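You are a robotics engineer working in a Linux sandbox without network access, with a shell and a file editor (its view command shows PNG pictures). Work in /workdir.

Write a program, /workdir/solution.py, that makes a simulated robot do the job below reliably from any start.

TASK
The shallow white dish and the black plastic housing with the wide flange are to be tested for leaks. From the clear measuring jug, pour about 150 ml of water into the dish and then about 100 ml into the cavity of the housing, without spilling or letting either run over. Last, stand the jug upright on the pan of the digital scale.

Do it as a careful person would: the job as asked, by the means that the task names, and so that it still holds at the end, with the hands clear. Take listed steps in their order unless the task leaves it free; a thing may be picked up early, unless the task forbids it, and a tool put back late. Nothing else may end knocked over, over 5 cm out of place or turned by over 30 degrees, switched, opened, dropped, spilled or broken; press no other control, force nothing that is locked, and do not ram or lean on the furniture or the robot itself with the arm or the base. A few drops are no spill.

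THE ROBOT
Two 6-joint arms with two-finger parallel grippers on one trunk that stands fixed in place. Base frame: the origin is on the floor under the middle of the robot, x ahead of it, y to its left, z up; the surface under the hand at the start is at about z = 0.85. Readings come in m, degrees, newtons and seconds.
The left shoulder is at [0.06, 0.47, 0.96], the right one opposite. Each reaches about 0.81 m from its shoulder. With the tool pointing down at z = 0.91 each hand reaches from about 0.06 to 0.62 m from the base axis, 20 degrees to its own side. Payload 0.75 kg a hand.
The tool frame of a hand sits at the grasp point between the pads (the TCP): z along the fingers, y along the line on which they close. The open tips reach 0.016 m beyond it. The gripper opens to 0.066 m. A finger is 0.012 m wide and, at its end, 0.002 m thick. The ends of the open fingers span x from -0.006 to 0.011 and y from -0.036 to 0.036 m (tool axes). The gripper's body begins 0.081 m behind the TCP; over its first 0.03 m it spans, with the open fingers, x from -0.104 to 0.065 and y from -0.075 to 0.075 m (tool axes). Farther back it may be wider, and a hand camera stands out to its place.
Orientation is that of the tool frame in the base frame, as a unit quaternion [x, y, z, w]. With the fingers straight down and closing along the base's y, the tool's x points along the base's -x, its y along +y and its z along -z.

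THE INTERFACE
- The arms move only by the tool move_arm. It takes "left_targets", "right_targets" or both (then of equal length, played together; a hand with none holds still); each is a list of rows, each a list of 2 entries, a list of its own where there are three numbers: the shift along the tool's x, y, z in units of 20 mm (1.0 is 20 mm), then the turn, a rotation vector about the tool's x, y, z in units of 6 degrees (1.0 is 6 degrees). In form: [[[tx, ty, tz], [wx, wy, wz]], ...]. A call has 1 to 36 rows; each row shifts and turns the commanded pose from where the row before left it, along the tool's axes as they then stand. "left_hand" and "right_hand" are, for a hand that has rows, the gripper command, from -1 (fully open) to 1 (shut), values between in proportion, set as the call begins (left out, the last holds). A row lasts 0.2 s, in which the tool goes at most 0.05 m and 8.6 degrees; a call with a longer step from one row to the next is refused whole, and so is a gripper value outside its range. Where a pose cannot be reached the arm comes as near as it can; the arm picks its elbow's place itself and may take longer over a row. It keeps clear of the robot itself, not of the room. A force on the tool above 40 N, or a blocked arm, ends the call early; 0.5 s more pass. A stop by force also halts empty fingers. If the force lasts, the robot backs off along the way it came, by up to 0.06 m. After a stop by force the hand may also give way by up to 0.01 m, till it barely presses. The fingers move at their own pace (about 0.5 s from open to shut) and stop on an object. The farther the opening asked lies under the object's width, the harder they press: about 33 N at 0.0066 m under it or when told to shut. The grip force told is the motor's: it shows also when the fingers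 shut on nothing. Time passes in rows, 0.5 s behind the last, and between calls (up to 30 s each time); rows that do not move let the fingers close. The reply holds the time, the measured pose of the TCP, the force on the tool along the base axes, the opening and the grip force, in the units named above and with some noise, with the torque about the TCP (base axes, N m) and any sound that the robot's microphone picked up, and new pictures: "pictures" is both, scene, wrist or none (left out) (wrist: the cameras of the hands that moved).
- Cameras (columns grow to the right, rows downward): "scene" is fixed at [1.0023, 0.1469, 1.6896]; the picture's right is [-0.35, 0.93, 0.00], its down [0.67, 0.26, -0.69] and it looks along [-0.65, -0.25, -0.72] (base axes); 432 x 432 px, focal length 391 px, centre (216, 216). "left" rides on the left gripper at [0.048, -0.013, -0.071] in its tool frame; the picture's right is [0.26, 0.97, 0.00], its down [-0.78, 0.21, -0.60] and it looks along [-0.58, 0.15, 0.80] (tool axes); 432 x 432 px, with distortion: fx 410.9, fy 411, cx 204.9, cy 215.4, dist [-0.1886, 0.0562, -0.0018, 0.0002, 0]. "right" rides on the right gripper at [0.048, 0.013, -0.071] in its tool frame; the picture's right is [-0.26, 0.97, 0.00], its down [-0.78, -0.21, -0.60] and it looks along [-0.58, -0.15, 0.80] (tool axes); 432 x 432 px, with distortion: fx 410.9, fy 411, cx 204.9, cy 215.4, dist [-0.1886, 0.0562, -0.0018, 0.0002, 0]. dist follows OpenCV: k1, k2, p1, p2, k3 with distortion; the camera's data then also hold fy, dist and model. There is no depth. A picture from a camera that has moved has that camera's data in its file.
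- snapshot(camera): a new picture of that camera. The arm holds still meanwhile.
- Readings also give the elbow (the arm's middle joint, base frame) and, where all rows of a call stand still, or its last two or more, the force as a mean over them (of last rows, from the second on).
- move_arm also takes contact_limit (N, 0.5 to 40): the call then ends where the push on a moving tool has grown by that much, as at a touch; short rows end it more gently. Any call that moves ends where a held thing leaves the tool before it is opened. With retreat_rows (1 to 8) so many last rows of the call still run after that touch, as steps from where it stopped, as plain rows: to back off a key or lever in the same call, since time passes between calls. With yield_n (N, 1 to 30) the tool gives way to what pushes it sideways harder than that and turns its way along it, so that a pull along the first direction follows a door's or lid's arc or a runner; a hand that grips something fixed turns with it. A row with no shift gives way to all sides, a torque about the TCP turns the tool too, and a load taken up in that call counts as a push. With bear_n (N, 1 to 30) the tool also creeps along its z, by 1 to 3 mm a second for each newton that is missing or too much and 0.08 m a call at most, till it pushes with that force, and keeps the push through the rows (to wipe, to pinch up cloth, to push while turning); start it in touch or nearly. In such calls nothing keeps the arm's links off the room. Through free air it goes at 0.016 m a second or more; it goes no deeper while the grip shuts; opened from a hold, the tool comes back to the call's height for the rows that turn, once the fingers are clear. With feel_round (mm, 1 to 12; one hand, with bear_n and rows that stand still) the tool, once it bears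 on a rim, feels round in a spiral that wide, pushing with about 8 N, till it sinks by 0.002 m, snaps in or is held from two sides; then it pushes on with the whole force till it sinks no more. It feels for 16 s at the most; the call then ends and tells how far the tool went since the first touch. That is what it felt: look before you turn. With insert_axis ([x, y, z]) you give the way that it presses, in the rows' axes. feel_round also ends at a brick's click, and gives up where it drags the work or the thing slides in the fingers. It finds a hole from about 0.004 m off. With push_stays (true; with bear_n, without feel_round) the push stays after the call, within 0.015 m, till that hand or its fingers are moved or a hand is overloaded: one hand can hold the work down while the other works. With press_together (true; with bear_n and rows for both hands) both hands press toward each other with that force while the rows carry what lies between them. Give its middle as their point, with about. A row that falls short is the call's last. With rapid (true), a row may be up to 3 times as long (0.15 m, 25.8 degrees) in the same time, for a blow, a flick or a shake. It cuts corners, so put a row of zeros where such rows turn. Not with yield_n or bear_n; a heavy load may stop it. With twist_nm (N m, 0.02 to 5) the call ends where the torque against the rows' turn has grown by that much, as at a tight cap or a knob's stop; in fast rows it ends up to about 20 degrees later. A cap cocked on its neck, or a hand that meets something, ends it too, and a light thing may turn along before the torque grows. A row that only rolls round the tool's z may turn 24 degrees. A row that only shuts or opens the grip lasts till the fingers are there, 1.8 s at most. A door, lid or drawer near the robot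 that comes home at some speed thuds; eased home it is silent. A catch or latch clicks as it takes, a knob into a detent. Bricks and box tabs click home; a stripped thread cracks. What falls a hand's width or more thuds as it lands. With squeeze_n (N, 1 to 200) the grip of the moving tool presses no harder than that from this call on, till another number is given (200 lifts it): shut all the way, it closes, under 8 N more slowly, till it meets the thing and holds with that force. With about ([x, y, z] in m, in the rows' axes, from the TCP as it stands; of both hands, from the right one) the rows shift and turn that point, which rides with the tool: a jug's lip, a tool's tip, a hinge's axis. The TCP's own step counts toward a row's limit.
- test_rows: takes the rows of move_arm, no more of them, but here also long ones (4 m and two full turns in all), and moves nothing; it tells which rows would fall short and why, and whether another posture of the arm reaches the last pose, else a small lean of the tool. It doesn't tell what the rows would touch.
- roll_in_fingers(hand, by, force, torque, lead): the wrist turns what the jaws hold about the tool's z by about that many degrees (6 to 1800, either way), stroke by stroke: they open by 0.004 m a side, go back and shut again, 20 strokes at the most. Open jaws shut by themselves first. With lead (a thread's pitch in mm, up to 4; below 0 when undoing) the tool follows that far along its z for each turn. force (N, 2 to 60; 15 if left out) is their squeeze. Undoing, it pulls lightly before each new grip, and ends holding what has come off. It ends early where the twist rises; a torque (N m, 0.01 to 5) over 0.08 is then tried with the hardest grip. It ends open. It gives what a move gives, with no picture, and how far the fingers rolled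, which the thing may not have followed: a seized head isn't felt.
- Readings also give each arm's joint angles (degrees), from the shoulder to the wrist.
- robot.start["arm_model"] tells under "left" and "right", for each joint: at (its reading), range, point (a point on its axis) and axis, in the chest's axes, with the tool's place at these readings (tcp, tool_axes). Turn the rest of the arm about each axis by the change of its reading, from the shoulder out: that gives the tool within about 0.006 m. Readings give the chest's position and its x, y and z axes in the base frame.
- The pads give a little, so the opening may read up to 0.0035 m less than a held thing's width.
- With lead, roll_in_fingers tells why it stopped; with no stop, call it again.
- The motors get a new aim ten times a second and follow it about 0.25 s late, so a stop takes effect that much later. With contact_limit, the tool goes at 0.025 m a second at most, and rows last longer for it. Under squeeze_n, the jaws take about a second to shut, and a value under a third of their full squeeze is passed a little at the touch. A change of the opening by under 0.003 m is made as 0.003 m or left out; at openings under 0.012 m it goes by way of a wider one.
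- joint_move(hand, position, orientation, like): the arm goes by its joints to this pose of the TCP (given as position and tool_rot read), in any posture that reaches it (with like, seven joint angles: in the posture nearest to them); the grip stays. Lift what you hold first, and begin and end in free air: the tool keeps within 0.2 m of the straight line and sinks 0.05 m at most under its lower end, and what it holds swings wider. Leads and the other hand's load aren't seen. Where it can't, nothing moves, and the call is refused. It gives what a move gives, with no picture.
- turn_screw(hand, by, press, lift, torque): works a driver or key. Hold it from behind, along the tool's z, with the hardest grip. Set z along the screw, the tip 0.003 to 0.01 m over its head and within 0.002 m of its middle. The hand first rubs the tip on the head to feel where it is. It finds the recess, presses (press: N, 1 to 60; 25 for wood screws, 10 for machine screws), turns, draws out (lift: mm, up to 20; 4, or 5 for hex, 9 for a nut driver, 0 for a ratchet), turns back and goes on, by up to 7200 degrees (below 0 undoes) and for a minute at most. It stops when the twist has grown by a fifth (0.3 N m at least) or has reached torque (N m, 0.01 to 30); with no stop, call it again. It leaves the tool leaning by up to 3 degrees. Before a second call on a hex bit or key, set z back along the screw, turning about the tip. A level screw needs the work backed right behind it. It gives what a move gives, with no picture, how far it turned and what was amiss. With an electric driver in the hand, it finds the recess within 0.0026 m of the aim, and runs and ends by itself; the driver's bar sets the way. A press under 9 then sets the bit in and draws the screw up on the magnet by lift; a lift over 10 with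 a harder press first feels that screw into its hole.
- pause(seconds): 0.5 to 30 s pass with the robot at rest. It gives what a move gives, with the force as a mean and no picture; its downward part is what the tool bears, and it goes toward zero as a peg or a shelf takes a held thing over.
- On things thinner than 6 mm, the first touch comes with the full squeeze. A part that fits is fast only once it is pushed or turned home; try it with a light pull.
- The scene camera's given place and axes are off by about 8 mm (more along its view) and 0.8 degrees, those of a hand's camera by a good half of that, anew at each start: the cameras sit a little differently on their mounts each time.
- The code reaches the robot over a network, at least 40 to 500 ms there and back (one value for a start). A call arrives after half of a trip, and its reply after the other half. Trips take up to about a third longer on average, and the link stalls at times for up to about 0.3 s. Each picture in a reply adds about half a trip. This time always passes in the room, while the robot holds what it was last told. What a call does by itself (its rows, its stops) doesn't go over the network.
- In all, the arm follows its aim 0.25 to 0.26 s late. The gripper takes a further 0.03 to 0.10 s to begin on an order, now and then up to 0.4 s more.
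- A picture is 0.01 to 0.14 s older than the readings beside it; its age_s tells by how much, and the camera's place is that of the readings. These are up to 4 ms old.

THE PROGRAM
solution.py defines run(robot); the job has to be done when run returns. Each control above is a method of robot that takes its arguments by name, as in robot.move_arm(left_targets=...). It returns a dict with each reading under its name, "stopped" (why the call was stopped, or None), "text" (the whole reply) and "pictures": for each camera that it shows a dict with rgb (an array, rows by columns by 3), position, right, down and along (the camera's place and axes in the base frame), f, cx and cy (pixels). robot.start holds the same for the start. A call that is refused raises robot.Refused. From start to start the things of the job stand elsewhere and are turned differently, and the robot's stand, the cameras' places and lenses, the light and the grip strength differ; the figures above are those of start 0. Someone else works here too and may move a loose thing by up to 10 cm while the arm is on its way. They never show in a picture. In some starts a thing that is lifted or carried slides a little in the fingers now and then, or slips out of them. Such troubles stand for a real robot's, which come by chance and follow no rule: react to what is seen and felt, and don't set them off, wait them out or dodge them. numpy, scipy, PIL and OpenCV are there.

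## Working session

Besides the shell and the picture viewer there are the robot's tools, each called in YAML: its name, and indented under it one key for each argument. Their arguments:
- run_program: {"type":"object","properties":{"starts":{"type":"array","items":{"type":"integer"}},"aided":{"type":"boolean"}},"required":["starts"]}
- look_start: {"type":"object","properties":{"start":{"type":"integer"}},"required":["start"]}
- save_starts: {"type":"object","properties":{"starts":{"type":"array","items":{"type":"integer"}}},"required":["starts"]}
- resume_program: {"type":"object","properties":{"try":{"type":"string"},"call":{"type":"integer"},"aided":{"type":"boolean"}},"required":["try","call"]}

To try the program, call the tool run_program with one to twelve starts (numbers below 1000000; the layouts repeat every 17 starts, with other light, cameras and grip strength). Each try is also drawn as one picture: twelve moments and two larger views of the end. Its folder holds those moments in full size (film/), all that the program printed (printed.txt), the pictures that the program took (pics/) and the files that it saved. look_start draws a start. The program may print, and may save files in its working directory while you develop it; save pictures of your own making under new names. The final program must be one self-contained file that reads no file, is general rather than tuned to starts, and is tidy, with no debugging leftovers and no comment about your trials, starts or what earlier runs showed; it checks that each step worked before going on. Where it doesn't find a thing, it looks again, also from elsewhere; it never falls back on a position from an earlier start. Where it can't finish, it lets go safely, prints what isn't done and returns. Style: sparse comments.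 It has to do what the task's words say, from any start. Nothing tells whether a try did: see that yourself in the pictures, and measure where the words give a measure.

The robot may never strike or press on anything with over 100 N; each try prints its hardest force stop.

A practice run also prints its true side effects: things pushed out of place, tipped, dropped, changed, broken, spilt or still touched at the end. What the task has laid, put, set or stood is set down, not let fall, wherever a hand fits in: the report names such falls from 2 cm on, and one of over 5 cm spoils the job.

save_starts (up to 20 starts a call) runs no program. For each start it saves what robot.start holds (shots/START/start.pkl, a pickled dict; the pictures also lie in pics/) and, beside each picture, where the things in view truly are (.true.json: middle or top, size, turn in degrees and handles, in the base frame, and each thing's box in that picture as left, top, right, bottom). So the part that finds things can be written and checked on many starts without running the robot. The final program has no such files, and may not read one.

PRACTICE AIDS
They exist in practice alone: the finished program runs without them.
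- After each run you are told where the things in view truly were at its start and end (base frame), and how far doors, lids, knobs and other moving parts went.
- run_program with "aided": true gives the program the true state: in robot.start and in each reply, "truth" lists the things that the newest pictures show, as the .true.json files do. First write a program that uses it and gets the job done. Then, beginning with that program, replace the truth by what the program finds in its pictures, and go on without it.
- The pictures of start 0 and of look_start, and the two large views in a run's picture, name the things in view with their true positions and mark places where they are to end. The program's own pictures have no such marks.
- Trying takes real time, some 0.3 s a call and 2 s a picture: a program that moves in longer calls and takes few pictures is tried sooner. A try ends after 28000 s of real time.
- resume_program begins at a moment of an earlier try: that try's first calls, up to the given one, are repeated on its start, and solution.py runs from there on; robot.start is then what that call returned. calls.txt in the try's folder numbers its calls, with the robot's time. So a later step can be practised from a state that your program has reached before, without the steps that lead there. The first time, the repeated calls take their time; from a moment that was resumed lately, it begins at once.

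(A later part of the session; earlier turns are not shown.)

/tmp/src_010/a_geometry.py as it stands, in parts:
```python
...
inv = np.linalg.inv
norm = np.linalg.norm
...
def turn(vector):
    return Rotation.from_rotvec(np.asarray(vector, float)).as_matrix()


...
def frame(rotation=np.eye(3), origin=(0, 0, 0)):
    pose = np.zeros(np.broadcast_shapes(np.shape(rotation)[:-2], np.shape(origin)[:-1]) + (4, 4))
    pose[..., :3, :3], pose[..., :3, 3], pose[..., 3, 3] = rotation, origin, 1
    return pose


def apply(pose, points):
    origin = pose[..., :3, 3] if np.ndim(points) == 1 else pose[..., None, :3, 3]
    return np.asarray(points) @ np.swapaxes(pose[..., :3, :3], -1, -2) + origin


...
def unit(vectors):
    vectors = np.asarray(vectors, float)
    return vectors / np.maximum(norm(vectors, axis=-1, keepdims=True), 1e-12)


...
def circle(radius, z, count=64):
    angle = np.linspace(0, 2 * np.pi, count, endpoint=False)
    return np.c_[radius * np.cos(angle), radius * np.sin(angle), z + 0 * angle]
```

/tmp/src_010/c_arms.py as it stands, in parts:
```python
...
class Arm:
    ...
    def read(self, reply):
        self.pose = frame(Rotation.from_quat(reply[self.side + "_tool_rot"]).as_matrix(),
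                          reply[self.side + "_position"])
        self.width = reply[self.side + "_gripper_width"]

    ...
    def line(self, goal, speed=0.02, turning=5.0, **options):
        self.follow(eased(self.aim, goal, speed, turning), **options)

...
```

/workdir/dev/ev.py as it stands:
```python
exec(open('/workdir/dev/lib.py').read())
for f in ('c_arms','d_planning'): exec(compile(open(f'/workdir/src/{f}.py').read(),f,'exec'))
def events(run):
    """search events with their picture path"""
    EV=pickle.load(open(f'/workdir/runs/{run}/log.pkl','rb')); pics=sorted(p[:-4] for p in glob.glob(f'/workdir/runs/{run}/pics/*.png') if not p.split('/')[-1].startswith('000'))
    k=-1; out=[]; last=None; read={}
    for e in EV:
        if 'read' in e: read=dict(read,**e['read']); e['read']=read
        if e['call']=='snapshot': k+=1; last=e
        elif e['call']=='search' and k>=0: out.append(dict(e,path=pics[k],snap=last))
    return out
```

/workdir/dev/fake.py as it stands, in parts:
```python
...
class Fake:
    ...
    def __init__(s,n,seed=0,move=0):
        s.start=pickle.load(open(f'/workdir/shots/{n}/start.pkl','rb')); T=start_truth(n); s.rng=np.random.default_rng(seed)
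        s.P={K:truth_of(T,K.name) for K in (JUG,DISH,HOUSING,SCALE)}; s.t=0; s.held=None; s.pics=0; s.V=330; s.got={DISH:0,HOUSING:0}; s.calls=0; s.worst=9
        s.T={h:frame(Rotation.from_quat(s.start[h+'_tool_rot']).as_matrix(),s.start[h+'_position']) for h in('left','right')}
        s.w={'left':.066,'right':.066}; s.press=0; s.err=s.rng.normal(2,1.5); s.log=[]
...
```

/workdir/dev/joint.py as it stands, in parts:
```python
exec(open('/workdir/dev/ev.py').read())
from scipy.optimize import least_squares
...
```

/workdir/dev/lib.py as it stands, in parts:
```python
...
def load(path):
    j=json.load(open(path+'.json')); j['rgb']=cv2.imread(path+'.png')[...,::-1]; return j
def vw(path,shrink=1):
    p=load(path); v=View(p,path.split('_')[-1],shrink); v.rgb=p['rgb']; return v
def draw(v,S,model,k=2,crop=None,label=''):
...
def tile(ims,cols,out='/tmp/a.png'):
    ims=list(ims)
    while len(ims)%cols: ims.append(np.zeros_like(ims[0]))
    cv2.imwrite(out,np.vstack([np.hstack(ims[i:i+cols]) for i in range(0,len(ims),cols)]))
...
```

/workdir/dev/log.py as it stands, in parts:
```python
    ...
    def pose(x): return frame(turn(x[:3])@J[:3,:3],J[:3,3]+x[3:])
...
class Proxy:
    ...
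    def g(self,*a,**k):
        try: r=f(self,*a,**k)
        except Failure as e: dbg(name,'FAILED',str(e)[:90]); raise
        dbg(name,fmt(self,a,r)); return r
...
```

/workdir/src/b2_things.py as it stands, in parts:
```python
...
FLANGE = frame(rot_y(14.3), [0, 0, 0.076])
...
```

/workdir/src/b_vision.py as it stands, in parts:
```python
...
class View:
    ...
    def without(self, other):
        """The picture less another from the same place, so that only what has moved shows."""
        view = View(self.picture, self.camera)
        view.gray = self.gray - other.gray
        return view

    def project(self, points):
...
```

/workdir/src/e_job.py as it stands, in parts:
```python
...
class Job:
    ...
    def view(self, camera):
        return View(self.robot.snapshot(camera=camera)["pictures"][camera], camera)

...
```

run_program:
  starts: [2,5,7,4]
  aided: true

```text
start 2: the program ran to its end; ended at 515 s after 216 calls; force stops 0; side effects: none; picture: runs/011_start2/film.png
truly, at the start (base frame, m): measuring jug middle [0.443, -0.46, 0.922], turned 47.0 degrees; weighing dish middle [0.549, -0.12, 0.861], turned -96.0 degrees; plastic housing middle [0.4, 0.102, 0.9], turned 15.0 degrees; digital scale pan top [0.325, -0.107, 0.868], turned 0.0 degrees; digital scale tare button middle [0.38, -0.211, 0.869], slid to -0.0 (shut 0.0, open 0.002); digital scale middle [0.325, -0.125, 0.859], turned 0.0 degrees; round part middle [0.349, 0.691, 0.884], turned -150.0 degrees; round part middle [0.516, 0.691, 0.884], turned -160.0 degrees; infeed tray middle [0.43, 0.773, 0.862], turned -90.0 degrees
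truly, at the end (base frame, m): measuring jug middle [0.338, -0.105, 0.94], turned 42.0 degrees; weighing dish middle [0.549, -0.12, 0.861], turned -96.0 degrees; plastic housing middle [0.4, 0.102, 0.9], turned 15.0 degrees; digital scale pan top [0.325, -0.107, 0.868], turned 0.0 degrees; round part middle [0.349, 0.691, 0.884], turned -150.0 degrees; digital scale middle [0.325, -0.125, 0.859], turned 0.0 degrees
truly, parts that move: digital scale tare button slides from 0 (shut) to 2 (open) mm: -0 at the start, -0 to -0 on the way, -0 at the end; gauge button slides from 0 (shut) to 4 (open) mm: -0 at the start, -0 to -0 on the way, -0 at the end; left stake button slides from 0 (shut) to 4 (open) mm: -0 at the start, -0 to -0 on the way, -0 at the end; read button slides from 0 (shut) to 4 (open) mm: -0 at the start, -0 to -0 on the way, -0 at the end; clamp switch turns from 0 (shut) to 60 (open) degrees: 0 at the start, 0 to 0 on the way, 0 at the end; count button slides from 0 (shut) to 4 (open) mm: -0 at the start, -0 to -0 on the way, -0 at the end; reset button slides from 0 (shut) to 4 (open) mm: -0 at the start, -0 to -0 on the way, -0 at the end; last chain link turns from -4 (shut) to 46 (open) degrees: -0 at the start, -0 to -0 on the way, -0 at the end
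dish: 158 ml
housing: 98 ml
Done.

start 5: the program ran to its end; ended at 708 s after 295 calls; force stops 0; side effects: spilled 9 ml or g; something was spilt; picture: runs/011_start5/film.png
truly, at the start (base frame, m): measuring jug middle [0.364, -0.318, 0.922], turned -81.0 degrees; weighing dish middle [0.57, -0.125, 0.861], turned -17.0 degrees; plastic housing middle [0.37, 0.298, 0.9], turned -46.0 degrees; digital scale pan top [0.325, -0.029, 0.868], turned 0.0 degrees; digital scale tare button middle [0.38, -0.133, 0.869], slid to -0.0 (shut 0.0, open 0.002); digital scale middle [0.325, -0.047, 0.859], turned 0.0 degrees
truly, at the end (base frame, m): measuring jug middle [0.32, -0.019, 0.94], turned 67.0 degrees; weighing dish middle [0.57, -0.125, 0.861], turned -17.0 degrees; plastic housing middle [0.37, 0.298, 0.9], turned -46.0 degrees; digital scale pan top [0.325, -0.029, 0.868], turned 0.0 degrees; digital scale tare button middle [0.38, -0.133, 0.869], slid to -0.0 (shut 0.0, open 0.002)
truly, parts that move: digital scale tare button slides from 0 (shut) to 2 (open) mm: -0 at the start, -0 to -0 on the way, -0 at the end; twelfth chain link turns from -4 (shut) to 46 (open) degrees: -0 at the start, -0 to -0 on the way, -0 at the end; first chain link turns from -4 (shut) to 46 (open) degrees: 1.5 at the start, 1.5 to 1.5 on the way, 1.5 at the end; last chain link turns from -4 (shut) to 46 (open) degrees: -0 at the start, -0 to -0 on the way, -0 at the end; eleventh chain link turns from -4 (shut) to 46 (open) degrees: -0 at the start, -0 to -0 on the way, -0 at the end; tenth chain link turns from -4 (shut) to 46 (open) degrees: 0 at the start, 0 to 0 on the way, 0 at the end; ninth chain link turns from -4 (shut) to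 46 (open) degrees: 0 at the start, 0 to 0 on the way, 0 at the end; second chain link turns from -4 (shut) to 46 (open) degrees: -1.7 at the start, -1.7 to -1.7 on the way, -1.7 at the end
dish: 169 ml
again: the lip could not be made out over the housing
housing: 94 ml
Done.

start 7: the program ran to its end; ended at 563 s after 233 calls; force stops 0; side effects: none; picture: runs/011_start7/film.png
truly, at the start (base frame, m): measuring jug middle [0.504, -0.264, 0.922], turned -73.0 degrees; weighing dish middle [0.561, -0.034, 0.861], turned -90.0 degrees; plastic housing middle [0.504, 0.206, 0.9], turned 0.0 degrees; digital scale pan top [0.375, -0.021, 0.868], turned 0.0 degrees; digital scale tare button middle [0.43, -0.125, 0.869], slid to -0.0 (shut 0.0, open 0.002); digital scale middle [0.375, -0.039, 0.859], turned 0.0 degrees
truly, at the end (base frame, m): measuring jug middle [0.386, -0.008, 0.94], turned 54.0 degrees; weighing dish middle [0.561, -0.034, 0.861], turned -90.0 degrees; plastic housing middle [0.504, 0.206, 0.9], turned 0.0 degrees; digital scale pan top [0.375, -0.021, 0.868], turned 0.0 degrees; digital scale tare button middle [0.43, -0.125, 0.869], slid to -0.0 (shut 0.0, open 0.002)
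truly, parts that move: digital scale tare button slides from 0 (shut) to 2 (open) mm: -0 at the start, -0 to -0 on the way, -0 at the end; first chain link turns from -4 (shut) to 46 (open) degrees: 1.5 at the start, 1.5 to 1.5 on the way, 1.5 at the end; last chain link turns from -4 (shut) to 46 (open) degrees: -0 at the start, -0 to -0 on the way, -0 at the end; twelfth chain link turns from -4 (shut) to 46 (open) degrees: -0 at the start, -0 to -0 on the way, -0 at the end; eleventh chain link turns from -4 (shut) to 46 (open) degrees: -0 at the start, -0 to -0 on the way, -0 at the end; tenth chain link turns from -4 (shut) to 46 (open) degrees: 0 at the start, 0 to 0 on the way, 0 at the end; ninth chain link turns from -4 (shut) to 46 (open) degrees: 0 at the start, 0 to 0 on the way, 0 at the end; eighth chain link turns from -4 (shut) to 46 (open) degrees: 0 at the start, 0 to 0 on the way, 0 at the end
dish: 151 ml
again: the lip could not be made out over the housing
again: the lip could not be made out over the housing
housing: 92 ml
Done.

start 4: the program ran to its end; ended at 572 s after 224 calls; force stops 0; side effects: none; picture: runs/011_start4/film.png
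truly, at the start (base frame, m): measuring jug middle [0.356, -0.437, 0.922], turned -60.0 degrees; weighing dish middle [0.598, -0.196, 0.861], turned -49.0 degrees; plastic housing middle [0.432, 0.207, 0.9], turned 178.0 degrees; digital scale pan top [0.325, -0.122, 0.868], turned 0.0 degrees; digital scale tare button middle [0.38, -0.226, 0.869], slid to -0.0 (shut 0.0, open 0.002); digital scale middle [0.325, -0.14, 0.859], turned 0.0 degrees; round part middle [0.349, 0.691, 0.884], turned -150.0 degrees; round part middle [0.515, 0.691, 0.884], turned -160.0 degrees; infeed tray middle [0.43, 0.773, 0.862], turned -90.0 degrees
truly, at the end (base frame, m): measuring jug middle [0.319, -0.126, 0.94], turned 177.0 degrees; weighing dish middle [0.598, -0.196, 0.861], turned -49.0 degrees; plastic housing middle [0.432, 0.207, 0.9], turned 178.0 degrees; digital scale pan top [0.325, -0.122, 0.868], turned 0.0 degrees; digital scale tare button middle [0.38, -0.226, 0.869], slid to -0.0 (shut 0.0, open 0.002); round part middle [0.349, 0.691, 0.884], turned -150.0 degrees; digital scale middle [0.325, -0.14, 0.859], turned 0.0 degrees
truly, parts that move: digital scale tare button slides from 0 (shut) to 2 (open) mm: -0 at the start, -0 to -0 on the way, -0 at the end; last chain link turns from -4 (shut) to 46 (open) degrees: -0 at the start, -0 to -0 on the way, -0 at the end; twelfth chain link turns from -4 (shut) to 46 (open) degrees: -0 at the start, -0 to -0 on the way, -0 at the end; eleventh chain link turns from -4 (shut) to 46 (open) degrees: -0 at the start, -0 to -0 on the way, -0 at the end; tenth chain link turns from -4 (shut) to 46 (open) degrees: 0 at the start, 0 to 0 on the way, 0 at the end; ninth chain link turns from -4 (shut) to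 46 (open) degrees: 0 at the start, 0 to 0 on the way, 0 at the end; first chain link turns from -4 (shut) to 46 (open) degrees: 1.5 at the start, 1.5 to 1.5 on the way, 1.5 at the end; eighth chain link turns from -4 (shut) to 46 (open) degrees: 0 at the start, 0 to 0 on the way, 0 at the end
dish: 158 ml
housing: 97 ml
Done.
```

```bash
cd /workdir; grep -vE 'down |search scene|check_places|scene_drift' runs/011_start5/dbg.txt | sed 's/ seen 1.00//; s/search //' | cut -c1-200
```

```text
  0   0.0 survey [('jug', array([13. ,  4.1])), ('scale', array([19.1, -1.6])), ('dish', array([11.3, -1. ])), ('housing', array([21.5, -9.7]))]
  3  10.8    right jug q [0.96, 0.96] off [-12.2   7.2   3.2] rot [-0.5 -1.9 -1.9]
  3  10.8    water V 328.6 slope [-0.  0.] sup [ 95.  96.  51. 100.]
  3  10.8 sight_jug (True, array([ 1.1, 13.2]), 'z 849.9')
 10  25.9 pick ('right', 35, 12) read tilt 2.9 w 0.0042 | true tilt 3 rot [ -0.1   0.  -10. ] liperr [10.2  0.6 -3.8] footerr [-2.4  0.6 -3.2] scale [3.  6.2] dish [-4.8  6.7] housing [ 5.4 -1.9]
 15  41.9    left jug q [0.75, 0.74] off [-13.4   1.5  19. ] rot [ -3.2  -8.9 -16.6]
 15  41.9    water V 330.7 slope [-2.2  1.3] sup [ 73. 100.  53.  95.]
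 17  45.5    left jug q [0.7, 0.52] off [-8.5 -0.2 30.2] rot [ -2.2  -9.2 -15.3]
 17  45.5    water V 320.0 slope [-3.8  1.2] sup [70. 96. 48. 96.]
 19  50.0    left jug q [0.69, 0.46] off [-13.6  11.8  -6.3] rot [ -5.7  -6.4 -13.9]
 19  50.0    water V 330.6 slope [-2.4  1.8] sup [ 68. 100.  55. 100.]
 19  50.0 measure V=330.6 read tilt 3.1 w 0.0034 | true tilt 3 rot [-1.2  1.4 -1. ] liperr [-1.7  2.1 -1.2] footerr [-1.   7.7 -3. ] grip [-10.   11.3  -0. ] [ -2.2  -2.6 -15.4]
 27  71.1   TOP read tilt 61.1 w 0.0029 | true tilt 52 rot [ 0.9  9.  -2.8] liperr [-1.3 -7.2 12.1] footerr [  1.6  -9.2 -13. ] mouth ahead/left [24.9 18.7] lipz 132 q [ 26.9  35.7  61.3  66.2  80.2 -
 28  73.6 pour course 300 onset 53.5 tilt 61.1
 32  82.0    left jug q [0.65, 0.63] off [-2.9 -1.9 -3.4] rot [ 2.6  6.5 -1.4]
 32  82.0    water V 329.4 slope [ 7.1 -3. ] sup [65. 93. 56. 83.]
 34  85.7    left jug q [0.79, 0.79] off [-4.6 -3.1 -2.9] rot [ 3.2  6.2 -2.2]
 34  85.7    water V 317.3 slope [ 5.8 -3.9] sup [ 80. 100.  54.  79.]
 36  90.7    left jug q [0.39, 0.33] off [ 74.7 -43.3  29.5] rot [-10.1  -2.7  19.5]
 36  90.7    water V 232.3 slope [-19.   -2.3] sup [33. 40. 55. 32.]
 36  90.7 measure V=323.3 read tilt 7.5 w 0.0027 | true tilt 8 rot [-1.3  1.1 -0.9] liperr [-1.8  0.9 -1.5] footerr [-3.1  5.9 -2.6] grip [-11.9  12.3   5. ] [  1.6   3.4 -17.2]
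 45 113.3   TOP read tilt 62.4 w 0.0027 | true tilt 59 rot [ 0.3  3.4 -1.5] liperr [0.4 0.1 4.3] footerr [ 1.7  0.2 -5. ] mouth ahead/left [30.3 14.4] lipz 117 q [ 25.2  34.9  68.5  75.7  78.4 -69.5]
 46 115.8 pour course 300 onset 54.6 tilt 61.9
 50 124.3    left jug q [0.74, 0.52] off [-1.2 -0.3 -0.2] rot [0.9 3.7 0.5]
 50 124.3    water V 312.4 slope [ 4.7 -1.4] sup [ 75.  85.  45. 100.]
 52 128.0    left jug q [0.78, 0.52] off [-3.1 -1.8  0.5] rot [ 1.2  3.4 -0.8]
 52 128.0    water V 308.1 slope [ 4.3 -1.8] sup [79. 96. 45. 96.]
 54 132.6    left jug q [0.75, 0.61] off [-2.  -3.6 -0.1] rot [ 1.3  3.4 -2.4]
 54 132.6    water V 310.0 slope [ 5.  -1.9] sup [76. 96. 55. 96.]
 54 132.6 measure V=310.0 read tilt 4.1 w 0.0027 | true tilt 5 rot [-0.8  1.2 -1.1] liperr [-1.4  1.2 -1.2] footerr [-1.8  5.7 -2.5] grip [-13.8  13.2   6.1] [  3.2   6.8 -18.2]
 62 148.1 lower foot 3.3 read tilt 0.5 w 0.0027 | true tilt 1 rot [-0.1  0.7 -0.7] liperr [-1.6  3.4 -3.2] footerr [-1.4  5.5 -4.1]
 64 152.3 release [ 1.2 -5.5]
 66 154.2    right jug q [0.87, 0.86] seen 0.90 off [13.7  8.9 -7.4] rot [ 2.3 -1.6 -2.9]
 66 154.2    water V 307.5 slope [-0.  0.] sup [ 89.  85.  59. 100.]
 66 154.2 sight_jug (True, array([14. ,  6.6]), 'z 828.9')
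 74 169.3 pick ('right', 35, 12) read tilt 3.4 w 0.0034 | true tilt 1 rot [-1.   3.7  1.8] liperr [-13.9   3.7  17.6] footerr [-7.8 10.6 12.8] scale [2.5 7.6] dish [-5.3  8.2] housing [ 4.9 -0.5]
 77 175.5    left jug q [0.67, 0.45] off [-4.8 -3.  16. ] rot [-3.3  2.3  3.1]
 77 175.5    water V 300.6 slope [1.5 0.4] sup [ 67. 100.  65.  96.]
 79 179.3    left jug q [0.67, 0.43] off [-6.6 -4.7 15. ] rot [-3.1  1.8  2.4]
 79 179.3    water V 297.1 slope [1.4 1.9] sup [63. 96. 57. 92.]
 81 183.9    left jug q [0.35, 0.33] off [ 22.1 -27.9  -8.3] rot [-4.   9.3 11.9]
 81 183.9    water V 328.5 slope [ 12.  -17.8] sup [35. 51. 79. 22.]
 81 183.9 measure V=298.8 read tilt 3.4 w 0.0034 | true tilt 4 rot [ 0.6  1.1 -0.7] liperr [-3.4  3.1 -4.2] footerr [-1.2  4.9 -5.4] grip [ -4.8   2.6 -11.5] [-3.2  2.1  2.4]
 89 204.7   TOP read tilt 65.8 w 0.0027 | true tilt 65 rot [-2.   1.1  1.1] liperr [-5.2  2.5 -1.8] footerr [-1.9  4.5 -4.7] mouth ahead/left [38.4 17.7] lipz 110 q [ 27.2  38.6  60.3  72.6  79.9 -45.
 90 207.0 pour course 300 onset 59.3 tilt 65.4
 94 215.5    left jug q [0.75, 0.51] off [ 3.2  0.7 -8. ] rot [2.5 1.  3.9]
 94 215.5    water V 201.8 slope [-0.3 -5.6] sup [ 75.  92.  55. 100.]
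 96 219.3    left jug q [0.8, 0.79] off [ 1.9  0.7 -5.9] rot [2.7 1.  2.7]
 96 219.3    water V 197.9 slope [-1.2 -1.8] sup [79. 88. 71. 83.]
 98 223.8    left jug q [0.66, 0.66] off [ 1.6 -0.2 -5.1] rot [2.8 1.2 2.3]
 98 223.8    water V 201.0 slope [-0.1 -4.7] sup [65. 93. 72. 83.]
 98 223.8 measure V=201.0 read tilt 3.3 w 0.0027 | true tilt 4 rot [ 0.2  1.5 -1.4] liperr [-2.5  2.5  0.5] footerr [-1.   6.2 -1.3] grip [-0.4 -2.4 -6. ] [-0.6  3.2  4.9]
105 241.1   TOP read tilt 66.0 w 0.0025 | true tilt 67 rot [ 1.  -0.6 -0.2] liperr [-0.4  6.8 -1.1] footerr [-2.3  5.6  0.7] mouth ahead/left [39.  11.2] lipz 89 q [ 26.7  39.   62.6  73.9  77.4 -42.9
106 243.1 pour course 300 onset 64.6 tilt 65.8
110 251.7    left jug q [0.7, 0.43] off [ 1.2  1.1 -2.1] rot [-0.2 -0.4  0.2]
110 251.7    water V 163.7 slope [-0.9 -2.3] sup [68. 93. 59. 92.]
112 255.3    left jug q [0.75, 0.51] off [-1.1 -1.4 -1.7] rot [ 0.2 -0.8 -0.2]
112 255.3    water V 161.7 slope [-1.5 -0.9] sup [ 77.  96.  52. 100.]
114 259.8    left jug q [0.71, 0.45] off [-1.  -2.4 -2. ] rot [ 0.5 -0.5 -0.2]
114 259.8    water V 161.4 slope [ 1.4 -3.2] sup [ 69. 100.  69.  71.]
114 259.8 measure V=161.7 read tilt 0.5 w 0.0027 | true tilt 1 rot [-0.5  1.3 -1.3] liperr [-1.5  1.2 -1.2] footerr [-1.4  5.5 -2.8] grip [-1.4 -2.4 -4.7] [-0.4  2.6  4.6]
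122 275.7 lower foot 3.1 read tilt 0.7 w 0.0027 | true tilt 1 rot [ 0.   0.8 -1.2] liperr [-1.8  0.5 -3. ] footerr [ 0.2  1.9 -3.9]
124 279.7 release [-0.3 -0.2]
127 291.5    left jug q [0.82, 0.82] seen 0.82 off [-10.1   5.6  10.3] rot [ 0.5 -6.3 -1.6]
127 291.5    water V 142.9 slope [-0.  0.] sup [89. 49. 34. 71.]
127 291.5 sight_jug (True, array([-1.8,  6. ]), 'z 837.2')
134 305.3 pick ('left', 35, 0) read tilt 1.6 w 0.0029 | true tilt 5 rot [-1.   4.6  0.7] liperr [ 0.8 -5.6 16.1] footerr [12.6 -3.9 10.8] scale [-12.9   6.4] dish [-20.7   7. ] housing [-10.5  -1.7]
139 319.5    right jug q [0.74, 0.49] off [ 12.8 -18.8 -10.4] rot [-7.5 -3.3 -3.9]
139 319.5    water V 160.6 slope [-8.7  6.7] sup [73. 78. 69. 92.]
141 323.4    right jug q [0.73, 0.48] off [ 14.8 -11.9  -9.8] rot [-8.1 -2.9 -3.3]
141 323.4    water V 157.8 slope [-7.8  4.7] sup [70. 81. 59. 92.]
143 328.1    right jug q [0.71, 0.61] off [  9.4 -20.8  -4.9] rot [-7.9 -4.7 -3.2]
143 328.1    water V 166.7 slope [-7.7  4.9] sup [72. 89. 76. 96.]
143 328.1 measure V=160.6 read tilt 9.6 w 0.0029 | true tilt 9 rot [-1.2  1.9  2.8] liperr [ 6.5 -3.6 11. ] footerr [ 4.  -7.2  8.1] grip [-2.2  2.9 -0. ] [-5.6 -7.5 -4. ]
151 347.1 sight_lip q 0.33 front 0.91 cam moved 0.4 0.06 None true [-16.4  -4.2  22.9]
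157 365.1 sight_lip q 0.34 front 0.51 cam moved 1.0 0.58 None true [-14.6  -6.3  22.6]
157 365.1 lip_error FAILED the lip could not be made out over the housing
157 365.1 pour FAILED the lip could not be made out over the housing
161 380.3 find ('housing', array([-10.7,  -1.7]))
169 398.2 sight_lip q 0.40 front 0.91 cam moved 0.3 0.07 [12.  -1.8  6.4] true [-14.5  -2.3  20.4]
175 415.3 sight_lip q 0.44 front 0.52 cam moved 0.3 0.03 [  1.6 -20.3  22.9] true [-12.9  -4.4  20.6]
175 415.3 lip_error [  3.7 -13.2  17.6] true [-12.9  -4.4  20.6]
181 435.4   TOP read tilt 69.5 w 0.0025 | true tilt 66 rot [-4.1  3.7  2. ] liperr [ -2.4 -13.3  21.6] footerr [  2.1 -20.   11.4] mouth ahead/left [3.2 8.8] lipz 136 q [-41.3 -11.2 120.5  63.1  66.9 
182 438.0 pour course 210 onset 62.2 tilt 69.4
186 451.3    right jug q [0.83, 0.46] off [ 3.6  1.  -9.6] rot [4.8 2.9 0.8]
186 451.3    water V 156.1 slope [ 3.1 -5.3] sup [ 83.  85.  66. 100.]
188 455.2    right jug q [0.59, 0.59] off [  3.8   3.4 -11.1] rot [5.5 3.1 0. ]
188 455.2    water V 158.4 slope [ 2.7 -4.8] sup [59. 78. 66. 88.]
190 460.0    right jug q [0.73, 0.43] off [ 5.6  2.2 -9.9] rot [ 5.4  3.  -0.1]
190 460.0    water V 173.7 slope [ 5.3 -4.2] sup [ 71. 100.  58. 100.]
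190 460.0 measure V=158.4 read tilt 6.0 w 0.0025 | true tilt 6 rot [-3.1  2.5  2.6] liperr [ 5.6 -1.7 11.1] footerr [ 6.7 -9.6  8.2] grip [-5.1  3.9  8.5] [-0.4 -4.7 -3.7]
198 477.6 sight_lip q 0.52 front 0.49 cam moved 0.4 0.07 [-12.2 -10.   19.5] true [-19.3  -7.7  18.2]
198 477.6 lip_error [ -6.5 -12.2  20.1] true [-19.3  -7.7  18.2]
202 493.6   TOP read tilt 73.9 w 0.0025 | true tilt 71 rot [-7.7  3.5  1.4] liperr [-10.2 -17.1  18.7] footerr [ -0.9 -32.5   9.6] mouth ahead/left [3.6 2.5] lipz 119 q [-44.7 -11.6 127.6  74.3  64.6 
203 496.1 pour course 210 onset 66.5 tilt 73.5
206 507.5    right jug q [0.74, 0.73] off [ -1.8  -5.8 -17.7] rot [ 3.7  3.4 -0. ]
206 507.5    water V 110.6 slope [ 2.6 -4.4] sup [75. 88. 59. 96.]
208 511.4    right jug q [0.69, 0.69] off [ -1.9  -5.2 -20.2] rot [ 4.3  3.7 -1.1]
208 511.4    water V 116.4 slope [ 3.  -3.3] sup [68. 73. 83. 96.]
210 516.0    right jug q [0.73, 0.7] off [ -0.9  -4.9 -21.7] rot [ 4.4  3.4 -0.9]
210 516.0    water V 129.3 slope [ 5. -2.] sup [ 73. 100.  44. 100.]
210 516.0 measure V=116.4 read tilt 4.6 w 0.0025 | true tilt 5 rot [-3.1  2.1  1.5] liperr [ 4.  -2.1  9.1] footerr [ 6.6 -9.7  6.7] grip [-0.9  4.6 28.8] [ 3.7 -1.2 -3.9]
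219 533.2 lower foot -4.7 read tilt 0.6 w 0.0027 | true tilt 2 rot [0.1 1.6 1.9] liperr [ 6.2 -6.7  7.1] footerr [ 2.  -9.   5.2]
221 537.5 release [-2.9  8.8]
223 539.4    left jug q [0.6, 0.58] seen 0.97 off [-11.5  -8.9   2.4] rot [2.6 2.6 0.9]
225 543.0    left jug q [0.75, 0.54] seen 0.85 off [-6.4 -6.2 -2.3] rot [5.2 3.2 2.5]
225 543.0    water V 127.7 slope [-0.  0.] sup [ 83. 100.  87.  88.]
225 543.0 sight_jug (True, array([-4.6,  3.1]), 'z 839.5')
233 558.3 pick ('left', 35, 0) read tilt 3.5 w 0.0025 | true tilt 4 rot [ 0.4 -0.2 -0.8] liperr [ 5.  -3.7 -3.8] footerr [ 5.1 -3.1 -3.6] scale [-15.4   2.4] dish [-23.2   3. ] housing [-13.2  -5.7]
237 565.7    right jug q [0.9, 0.9] off [ -0.9  -2.5 -11.4] rot [ 1.2 -3.2 -4.4]
237 565.7    water V 119.8 slope [-2.9 -2.7] sup [88. 78. 73. 96.]
239 569.3    right jug q [0.82, 0.81] off [ -0.9  -2.2 -11.4] rot [ 1.6 -2.9 -3.6]
239 569.3    water V 120.3 slope [-5.  -1.4] sup [83. 74. 72. 83.]
241 574.2    right jug q [0.78, 0.78] off [  0.1  -1.8 -11.5] rot [ 1.5 -3.1 -4.1]
241 574.2    water V 119.7 slope [-4.  2.] sup [78. 93. 79. 88.]
241 574.2 measure V=119.8 read tilt 4.2 w 0.0025 | true tilt 2 rot [-0.4  2.4  3. ] liperr [ 9.3 -4.5 10.9] footerr [ 4.  -8.   7.7] grip [-1.3  3.1  8.1] [ 1.3 -3.  -3.8]
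249 591.6 sight_lip q 0.44 front 0.46 cam moved 0.4 0.07 [-18.7   6.8  16.3] true [-17.9 -17.6  20. ]
249 591.6 lip_error [-13.   -4.3  22.8] true [-17.9 -17.6  20. ]
253 605.9   TOP read tilt 74.8 w 0.0025 | true tilt 71 rot [-2.2  3.6  1.9] liperr [ -4.7 -23.7  20.4] footerr [ -1.5 -25.9  10.5] mouth ahead/left [  1.7 -21.6] lipz 119 q [-46.8 -10.  127.2  77.7  6
254 608.0 pour course 210 onset 70.2 tilt 74.7
257 619.4    right jug q [0.83, 0.59] off [-0.4 -1.  -4.7] rot [ 1.7  2.2 -0.2]
257 619.4    water V 101.3 slope [ 1.7 -0.9] sup [86. 89. 48. 96.]
259 623.2    right jug q [0.53, 0.53] off [-1.4  2.1 -8.4] rot [ 2.5  2.2 -0.8]
259 623.2    water V 108.3 slope [ 1.2 -1.1] sup [49. 78. 76. 96.]
261 628.0    right jug q [0.64, 0.42] off [-0.3 -0.6 -8.3] rot [ 2.3  2.  -0.7]
261 628.0    water V 102.8 slope [1.4 0.1] sup [ 66.  93.  41. 100.]
261 628.0 measure V=102.8 read tilt 2.5 w 0.0025 | true tilt 4 rot [-1.4  2.3  2.6] liperr [ 7.1 -3.3  9.4] footerr [ 4.5 -8.7  6.9] grip [-0.5  2.9 15.2] [ 3.4 -0.8 -4.4]
269 645.7 sight_lip q 0.48 front 0.44 cam moved 0.2 0.04 [-16.4 -15.7  20.3] true [-20.7 -24.3  21.8]
269 645.7 lip_error [-15.7 -10.6  19.7] true [-20.7 -24.3  21.8]
273 658.5   TOP read tilt 76.0 w 0.0025 | true tilt 75 rot [-6.3  1.2  2.3] liperr [ -9.  -24.5  21. ] footerr [ -2.4 -35.9  18.2] mouth ahead/left [  4.8 -12.8] lipz 119 q [-47.3 -11.7 130.7  82.5  6
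274 660.6 pour course 210 onset 72.6 tilt 75.9
277 672.0    right jug q [0.69, 0.47] off [ 1.8 -0.6  4. ] rot [ 1.4  3.1 -7.5]
277 672.0    water V 66.8 slope [ 3.4 -2.9] sup [71. 96. 76. 96.]
279 675.9    right jug q [0.5, 0.4] off [1.1 1.4 1.1] rot [2.6 3.5 1.1]
279 675.9    water V 67.3 slope [ 5.  -3.5] sup [43. 93. 67. 88.]
281 680.8    right jug q [0.55, 0.53] off [ 5.5  9.1 -2.9] rot [ 1.5  2.8 -2.4]
281 680.8    water V 28.3 slope [11.2 -1.2] sup [51. 78. 44. 54.]
281 680.8 measure V=67.1 read tilt 3.0 w 0.0025 | true tilt 5 rot [-1.1  2.1  6.1] liperr [10.3 -5.5  8.3] footerr [ 3.4 -7.8  6.1] grip [-2.9  7.8 14. ] [ 5.1  2.5 -8.6]
291 699.6 lower foot -5.5 read tilt 0.6 w 0.0025 | true tilt 1 rot [0.3 0.9 7. ] liperr [ 9.7 -4.9  7.8] footerr [ 0.3 -2.6  6.7]
293 703.8 release [-0.9  2.4]
295 707.1 on_pan True
```

```bash
cd /workdir; for s in 2 7 4; do echo == $s; grep -E 'sight_lip|lip_error|TOP' runs/011_start$s/dbg.txt | sed 's/rot .*mouth/mouth/; s/ q \[.*//' | cut -c1-200; done; cat > dev/pairs.py <<'E'
exec(open('/workdir/dev/ev.py').read())
def pairs(run):
    EV=pickle.load(open(f'/workdir/runs/{run}/log.pkl','rb')); pics=sorted(p[:-4] for p in glob.glob(f'/workdir/runs/{run}/pics/*.png') if not p.split('/')[-1].startswith('000'))
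    k=-1; out=[]; read={}; J=[]
    for e in EV:
        if 'read' in e: read=dict(read,**e['read'])
        if e['call']=='snapshot':
            k+=1
            if e['hold']: h=e['hold'][0]; J.append(frame(Rotation.from_quat(read[h+'_tool_rot']).as_matrix(),read[h+'_position'])@inv(e['grip']))
        elif e['call']=='search' and e['kind']=='housing': H=e
        elif e['call']=='pair' and len(e['true']): out.append(dict(e,run=run,paths=pics[k-1:k+1],jugs=np.array(J[-2:]),housing=H['pose'],hq=H['q'],true=e['true']/1000))
    return out
def skew_of(d,view):
    mouth=apply(d['known'],FLANGE[:3,3]); eye,seen=view.pose[:3,3],apply(d['housing'],FLANGE[:3,3]); ray=unit(mouth-eye)
    return frame(turn(np.cross(ray,unit(seen-eye))),seen)@frame(origin=-mouth),ray
def show(view,pose,model,label='',gain=250):
    im=cv2.cvtColor(np.clip(128+gain*view.gray,0,255).astype(np.uint8),cv2.COLOR_GRAY2BGR)
    if pose is not None:
      for C in model(apply(inv(pose),view.pose[:3,3])):
        for p in view.project(apply(inv(view.pose)@pose,C.points))[::2]:
            if np.abs(p).max()<2000: cv2.circle(im,tuple(int(round(c*16)) for c in p),10,(0,0,255),-1,cv2.LINE_AA,4)
    cv2.putText(im,label,(4,16),0,0.5,(0,255,255),1,cv2.LINE_AA); return im
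E
cat > /tmp/p1.py <<'E'
exec(open('/workdir/dev/pairs.py').read())
ims=[]
for d in pairs('011_start5')[:4]:
    V=[vw(p) for p in d['paths']]
    ims+=[draw(V[0],None,None,1,label='n%d'%d['n']),draw(V[1],None,None,1),show(V[0].without(V[1]),d['poses'][0],body_contours,'q%.2f'%d['q'])]
tile(ims,3)
E
python /tmp/p1.py
```

```text
== 2
 29  74.2   TOP read tilt 60.5 w 0.0040 | true tilt 58 mouth ahead/left [ 15.1 -10. ] lipz 96
 44 113.9   TOP read tilt 66.4 w 0.0040 | true tilt 65 mouth ahead/left [15.2  1.1] lipz 102
 61 152.4   TOP read tilt 66.8 w 0.0037 | true tilt 66 mouth ahead/left [16.4 -3.5] lipz 95
107 250.6 sight_lip q 0.53 front 0.99 cam moved 0.4 0.08 [-11.    2.7  -2.5] true [-11.9  -6.9  -0.9]
112 262.0 sight_lip q 0.48 front 0.84 cam moved 0.7 0.12 [-12.4 -14.6  18.3] true [-12.2  -7.6   1.1]
112 262.0 lip_error [-13.1  -7.2   7. ] true [-12.2  -7.6   1.1]
118 278.7 sight_lip q 0.42 front 0.70 cam moved 0.4 0.07 [-17.7  17.8  -3.1] true [-12.2  -7.1  -0.8]
124 296.6 sight_lip q 0.42 front 0.85 cam moved 0.3 0.04 [-1.7 -8.6  2.5] true [-12.   -8.    0.7]
130 317.3   TOP read tilt 68.1 w 0.0026 | true tilt 64 mouth ahead/left [21.1 10. ] lipz 138
147 357.5 sight_lip q 0.55 front 0.78 cam moved 0.9 0.12 [-14.3  -8.8  10.9] true [-10.8  -7.   -1. ]
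147 357.5 lip_error [-13.7  -7.6   8. ] true [-10.8  -7.   -1. ]
151 374.0   TOP read tilt 74.5 w 0.0026 | true tilt 71 mouth ahead/left [22.4  4.9] lipz 110
168 412.4 sight_lip q 0.44 front 0.72 cam moved 0.4 0.07 [-16.8 -19.   23.7] true [-15.1  -3.4  -2.9]
168 412.4 lip_error [-15.  -12.1  11.2] true [-15.1  -3.4  -2.9]
175 428.6   TOP read tilt 77.4 w 0.0024 | true tilt 74 mouth ahead/left [29.1  0.5] lipz 107
== 7
 26  62.4   TOP read tilt 62.2 w 0.0066 | true tilt 61 mouth ahead/left [39.1 -6.8] lipz 109
 41  99.8   TOP read tilt 66.2 w 0.0063 | true tilt 65 mouth ahead/left [37.2 -6.9] lipz 92
 58 138.4   TOP read tilt 67.0 w 0.0063 | true tilt 66 mouth ahead/left [ 34.5 -13.8] lipz 99
106 237.7 sight_lip q 0.75 front 0.99 cam moved 0.5 0.08 [-13.7  -5.4   2. ] true [ 0.2 -3.5 -1.1]
112 256.0 sight_lip q 0.41 front 0.83 cam moved 0.4 0.04 [  4.1  17.7 -17.4] true [-5.  -2.5 -1.3]
112 256.0 lip_error FAILED the lip could not be made out over the housing
124 289.6 sight_lip q 0.68 front 0.99 cam moved 0.4 0.07 [-13.8  -5.5   3.4] true [-2.2 -0.2 -3.5]
130 307.1 sight_lip q 0.41 front 0.83 cam moved 0.3 0.03 [  4.2  19.6 -16.5] true [-5.   0.3 -3.4]
130 307.1 lip_error FAILED the lip could not be made out over the housing
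142 341.1 sight_lip q 0.65 front 0.97 cam moved 0.4 0.07 [-12.1  13.2 -11.8] true [-0.8  8.1 -9.7]
148 358.9 sight_lip q 0.37 front 0.69 cam moved 1.2 0.13 [ -6.8  18.2 -36.7] true [-0.   7.7 -8.3]
148 358.9 lip_error [-11.4  17.4 -25.4] true [-0.   7.7 -8.3]
154 378.5   TOP read tilt 68.8 w 0.0027 | true tilt 67 mouth ahead/left [10.3 -3.4] lipz 146
199 476.0 sight_lip q 0.37 front 0.67 cam moved 0.8 0.11 [ 28.1  29.9 -28.5] true [-3.1  5.2 -1.6]
205 493.2 sight_lip q 0.40 front 0.95 cam moved 0.9 0.20 [-11.3   7.5  -2.8] true [-4.6  6.  -0.4]
205 493.2 lip_error [ -9.9  16.5 -18.2] true [-4.6  6.  -0.4]
211 512.8   TOP read tilt 75.6 w 0.0027 | true tilt 74 mouth ahead/left [10.4 -1.9] lipz 157
== 4
 27  70.4   TOP read tilt 62.5 w 0.0033 | true tilt 63 mouth ahead/left [27.9 11.3] lipz 109
 44 112.5   TOP read tilt 66.9 w 0.0033 | true tilt 67 mouth ahead/left [25.4  5.1] lipz 105
 61 152.1   TOP read tilt 67.5 w 0.0033 | true tilt 68 mouth ahead/left [25.4  5.2] lipz 88
108 263.3 sight_lip q 0.34 front 0.99 cam moved 0.5 0.07 None true [  5.4 -12.5   3.3]
114 282.3 sight_lip q 0.38 front 0.80 cam moved 0.4 0.06 [-4.6 -2.   1.8] true [  5.9 -11.9   2.5]
119 292.1 sight_lip q 0.47 front 0.92 cam moved 1.0 0.16 [-0.7 -8.3  4.4] true [  6.5 -13.1   2.3]
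119 292.1 lip_error [-2.2 -6.4  4.4] true [  6.5 -13.1   2.3]
125 312.8   TOP read tilt 71.1 w 0.0026 | true tilt 69 mouth ahead/left [17.9 -4. ] lipz 141
144 366.8 sight_lip q 0.37 front 0.88 cam moved 0.5 0.09 [-3.6 -3.9  1.4] true [  7.2 -14.2   0.8]
144 366.8 lip_error [-3.3 -5.5  3.7] true [  7.2 -14.2   0.8]
149 385.1   TOP read tilt 77.7 w 0.0026 | true tilt 76 mouth ahead/left [ 14.7 -12.2] lipz 115
167 437.6 sight_lip q 0.33 front 0.83 cam moved 0.5 0.09 None true [  5.6 -17.1   0. ]
173 454.2 sight_lip q 0.40 front 0.94 cam moved 0.9 0.11 [ 15.5   2.1 -11.3] true [  3.3 -15.6   0.8]
173 454.2 lip_error [ 4.4 -5.   0.9] true [  3.3 -15.6   0.8]
179 469.7   TOP read tilt 79.4 w 0.0026 | true tilt 77 mouth ahead/left [ 8.3 -1.3] lipz 132
```

View /tmp/a.png

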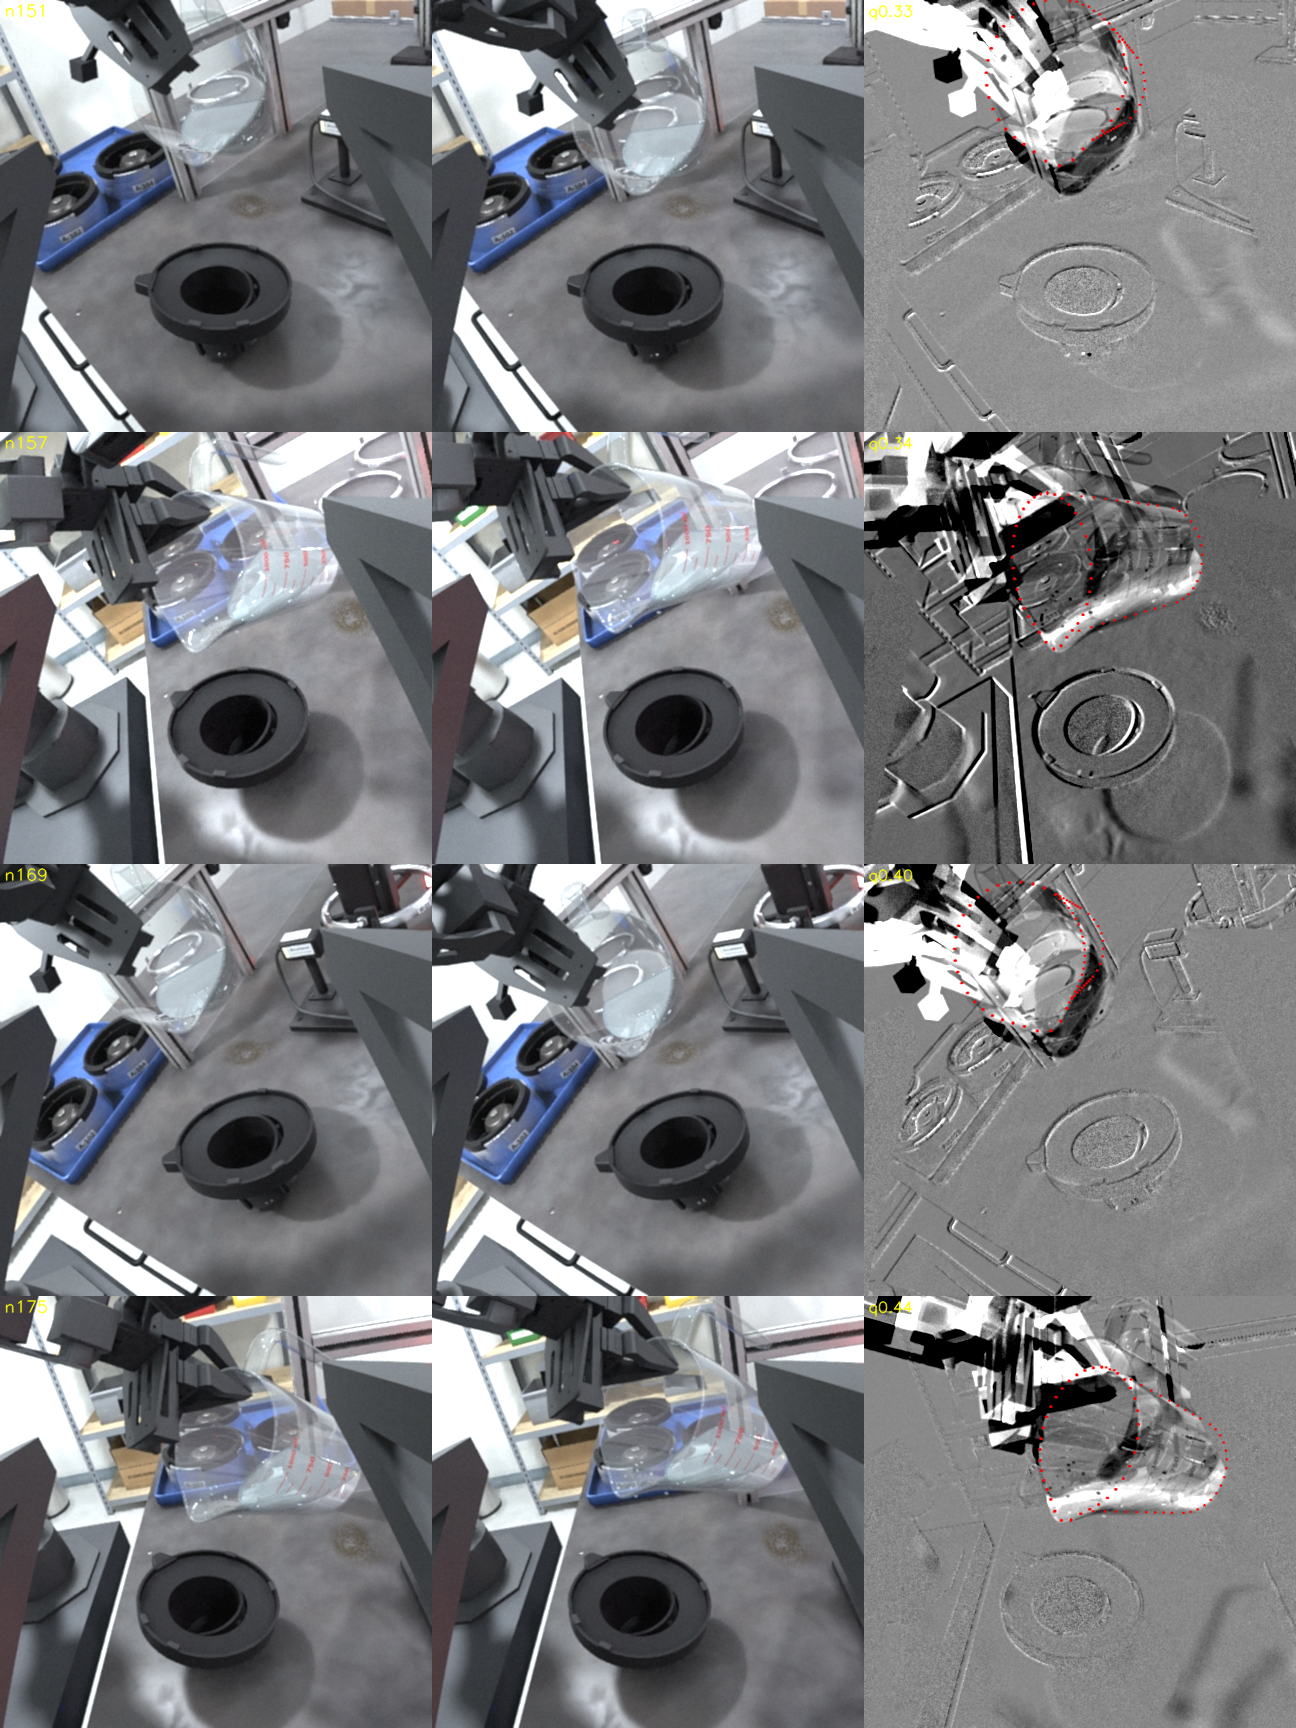

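```bash
cd /workdir; cat > /tmp/p1.py <<'E'
exec(open('/workdir/dev/pairs.py').read())
ims=[]
for d in pairs('011_start5')[4:]:
    ims+=[draw(vw(d['paths'][0]),None,None,1,label='n%d'%d['n'])]
P=sorted(glob.glob('/workdir/runs/011_start5/pics/*scene.png'))
for p in (P[-8],P[-4],P[-1]):
    im=cv2.imread(p)[150:370,130:350]; im=np.clip(im*1.6,0,255).astype(np.uint8); im=cv2.resize(im,(432,432),interpolation=cv2.INTER_CUBIC); cv2.putText(im,p[-13:],(4,16),0,0.5,(0,255,255),1); ims.append(im)
tile(ims,3)
E
python /tmp/p1.py
```

```text
(no output)
```

View /tmp/a.png

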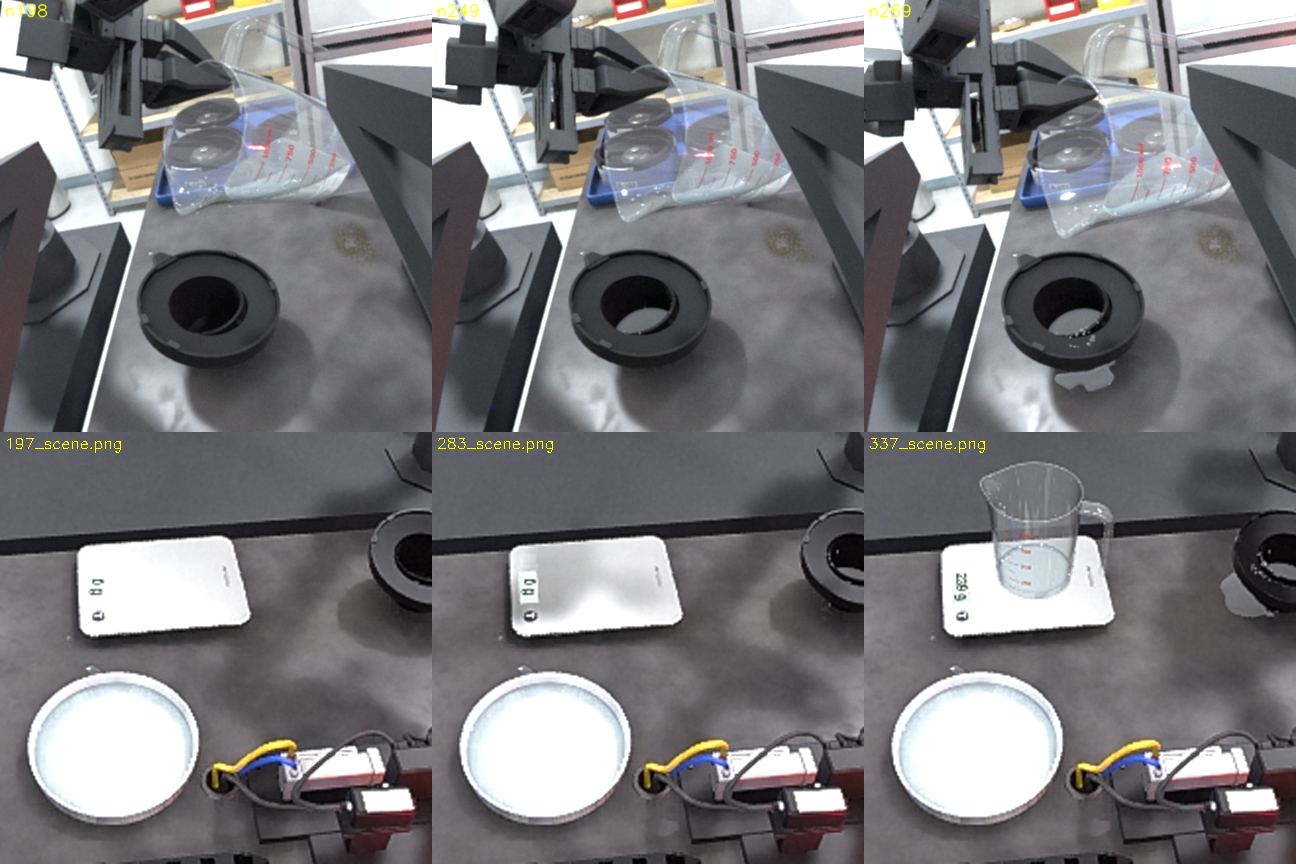

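```bash
cd /workdir; cat > /tmp/p1.py <<'E'
exec(open('/workdir/dev/pairs.py').read())
ims=[]
D=pickle.load(open('/tmp/joint2.pkl','rb'))
L=[(D[i]['path'],D[i]['housing'],D[i]['run']) for i in (2,9,11,20)]+[(d['paths'][0],d['housing'],r) for r in ('011_start2','011_start7','011_start4') for d in pairs(r)[-1:]]+[(d['paths'][0],d['housing'],d['run']) for d in pairs('011_start2')[:1]]
for path,H,run in L:
    v=vw(path); g=np.mgrid[-0.085:0.085:425j,-0.085:0.085:425j]
    P=np.stack([g[1],-g[0],0*g[0]+0.071],-1); uv=v.project(apply(inv(v.pose)@H,P.reshape(-1,3))).reshape(425,425,2).astype(np.float32)
    im=cv2.remap(v.rgb[...,::-1].copy(),uv[...,0],uv[...,1],cv2.INTER_CUBIC); im=(255*np.clip(im/np.median(im)/2.2,0,1)**0.7).astype(np.uint8)
    for r in (0.02,0.03): cv2.circle(im,(212,212),int(r*2500),(0,255,0),1)
    e=apply(inv(H),v.pose[:3,3]); cv2.line(im,(212,212),(int(212+60*e[0]/norm(e)),int(212-60*e[1]/norm(e))),(0,0,255),1)
    cv2.putText(im,run+' el %.0f'%np.degrees(np.arcsin(unit(e-[0,0,.076])[2])),(4,16),0,0.5,(0,255,255),1); ims.append(im)
tile(ims,4)
E
python /tmp/p1.py
```

```text
(no output)
```

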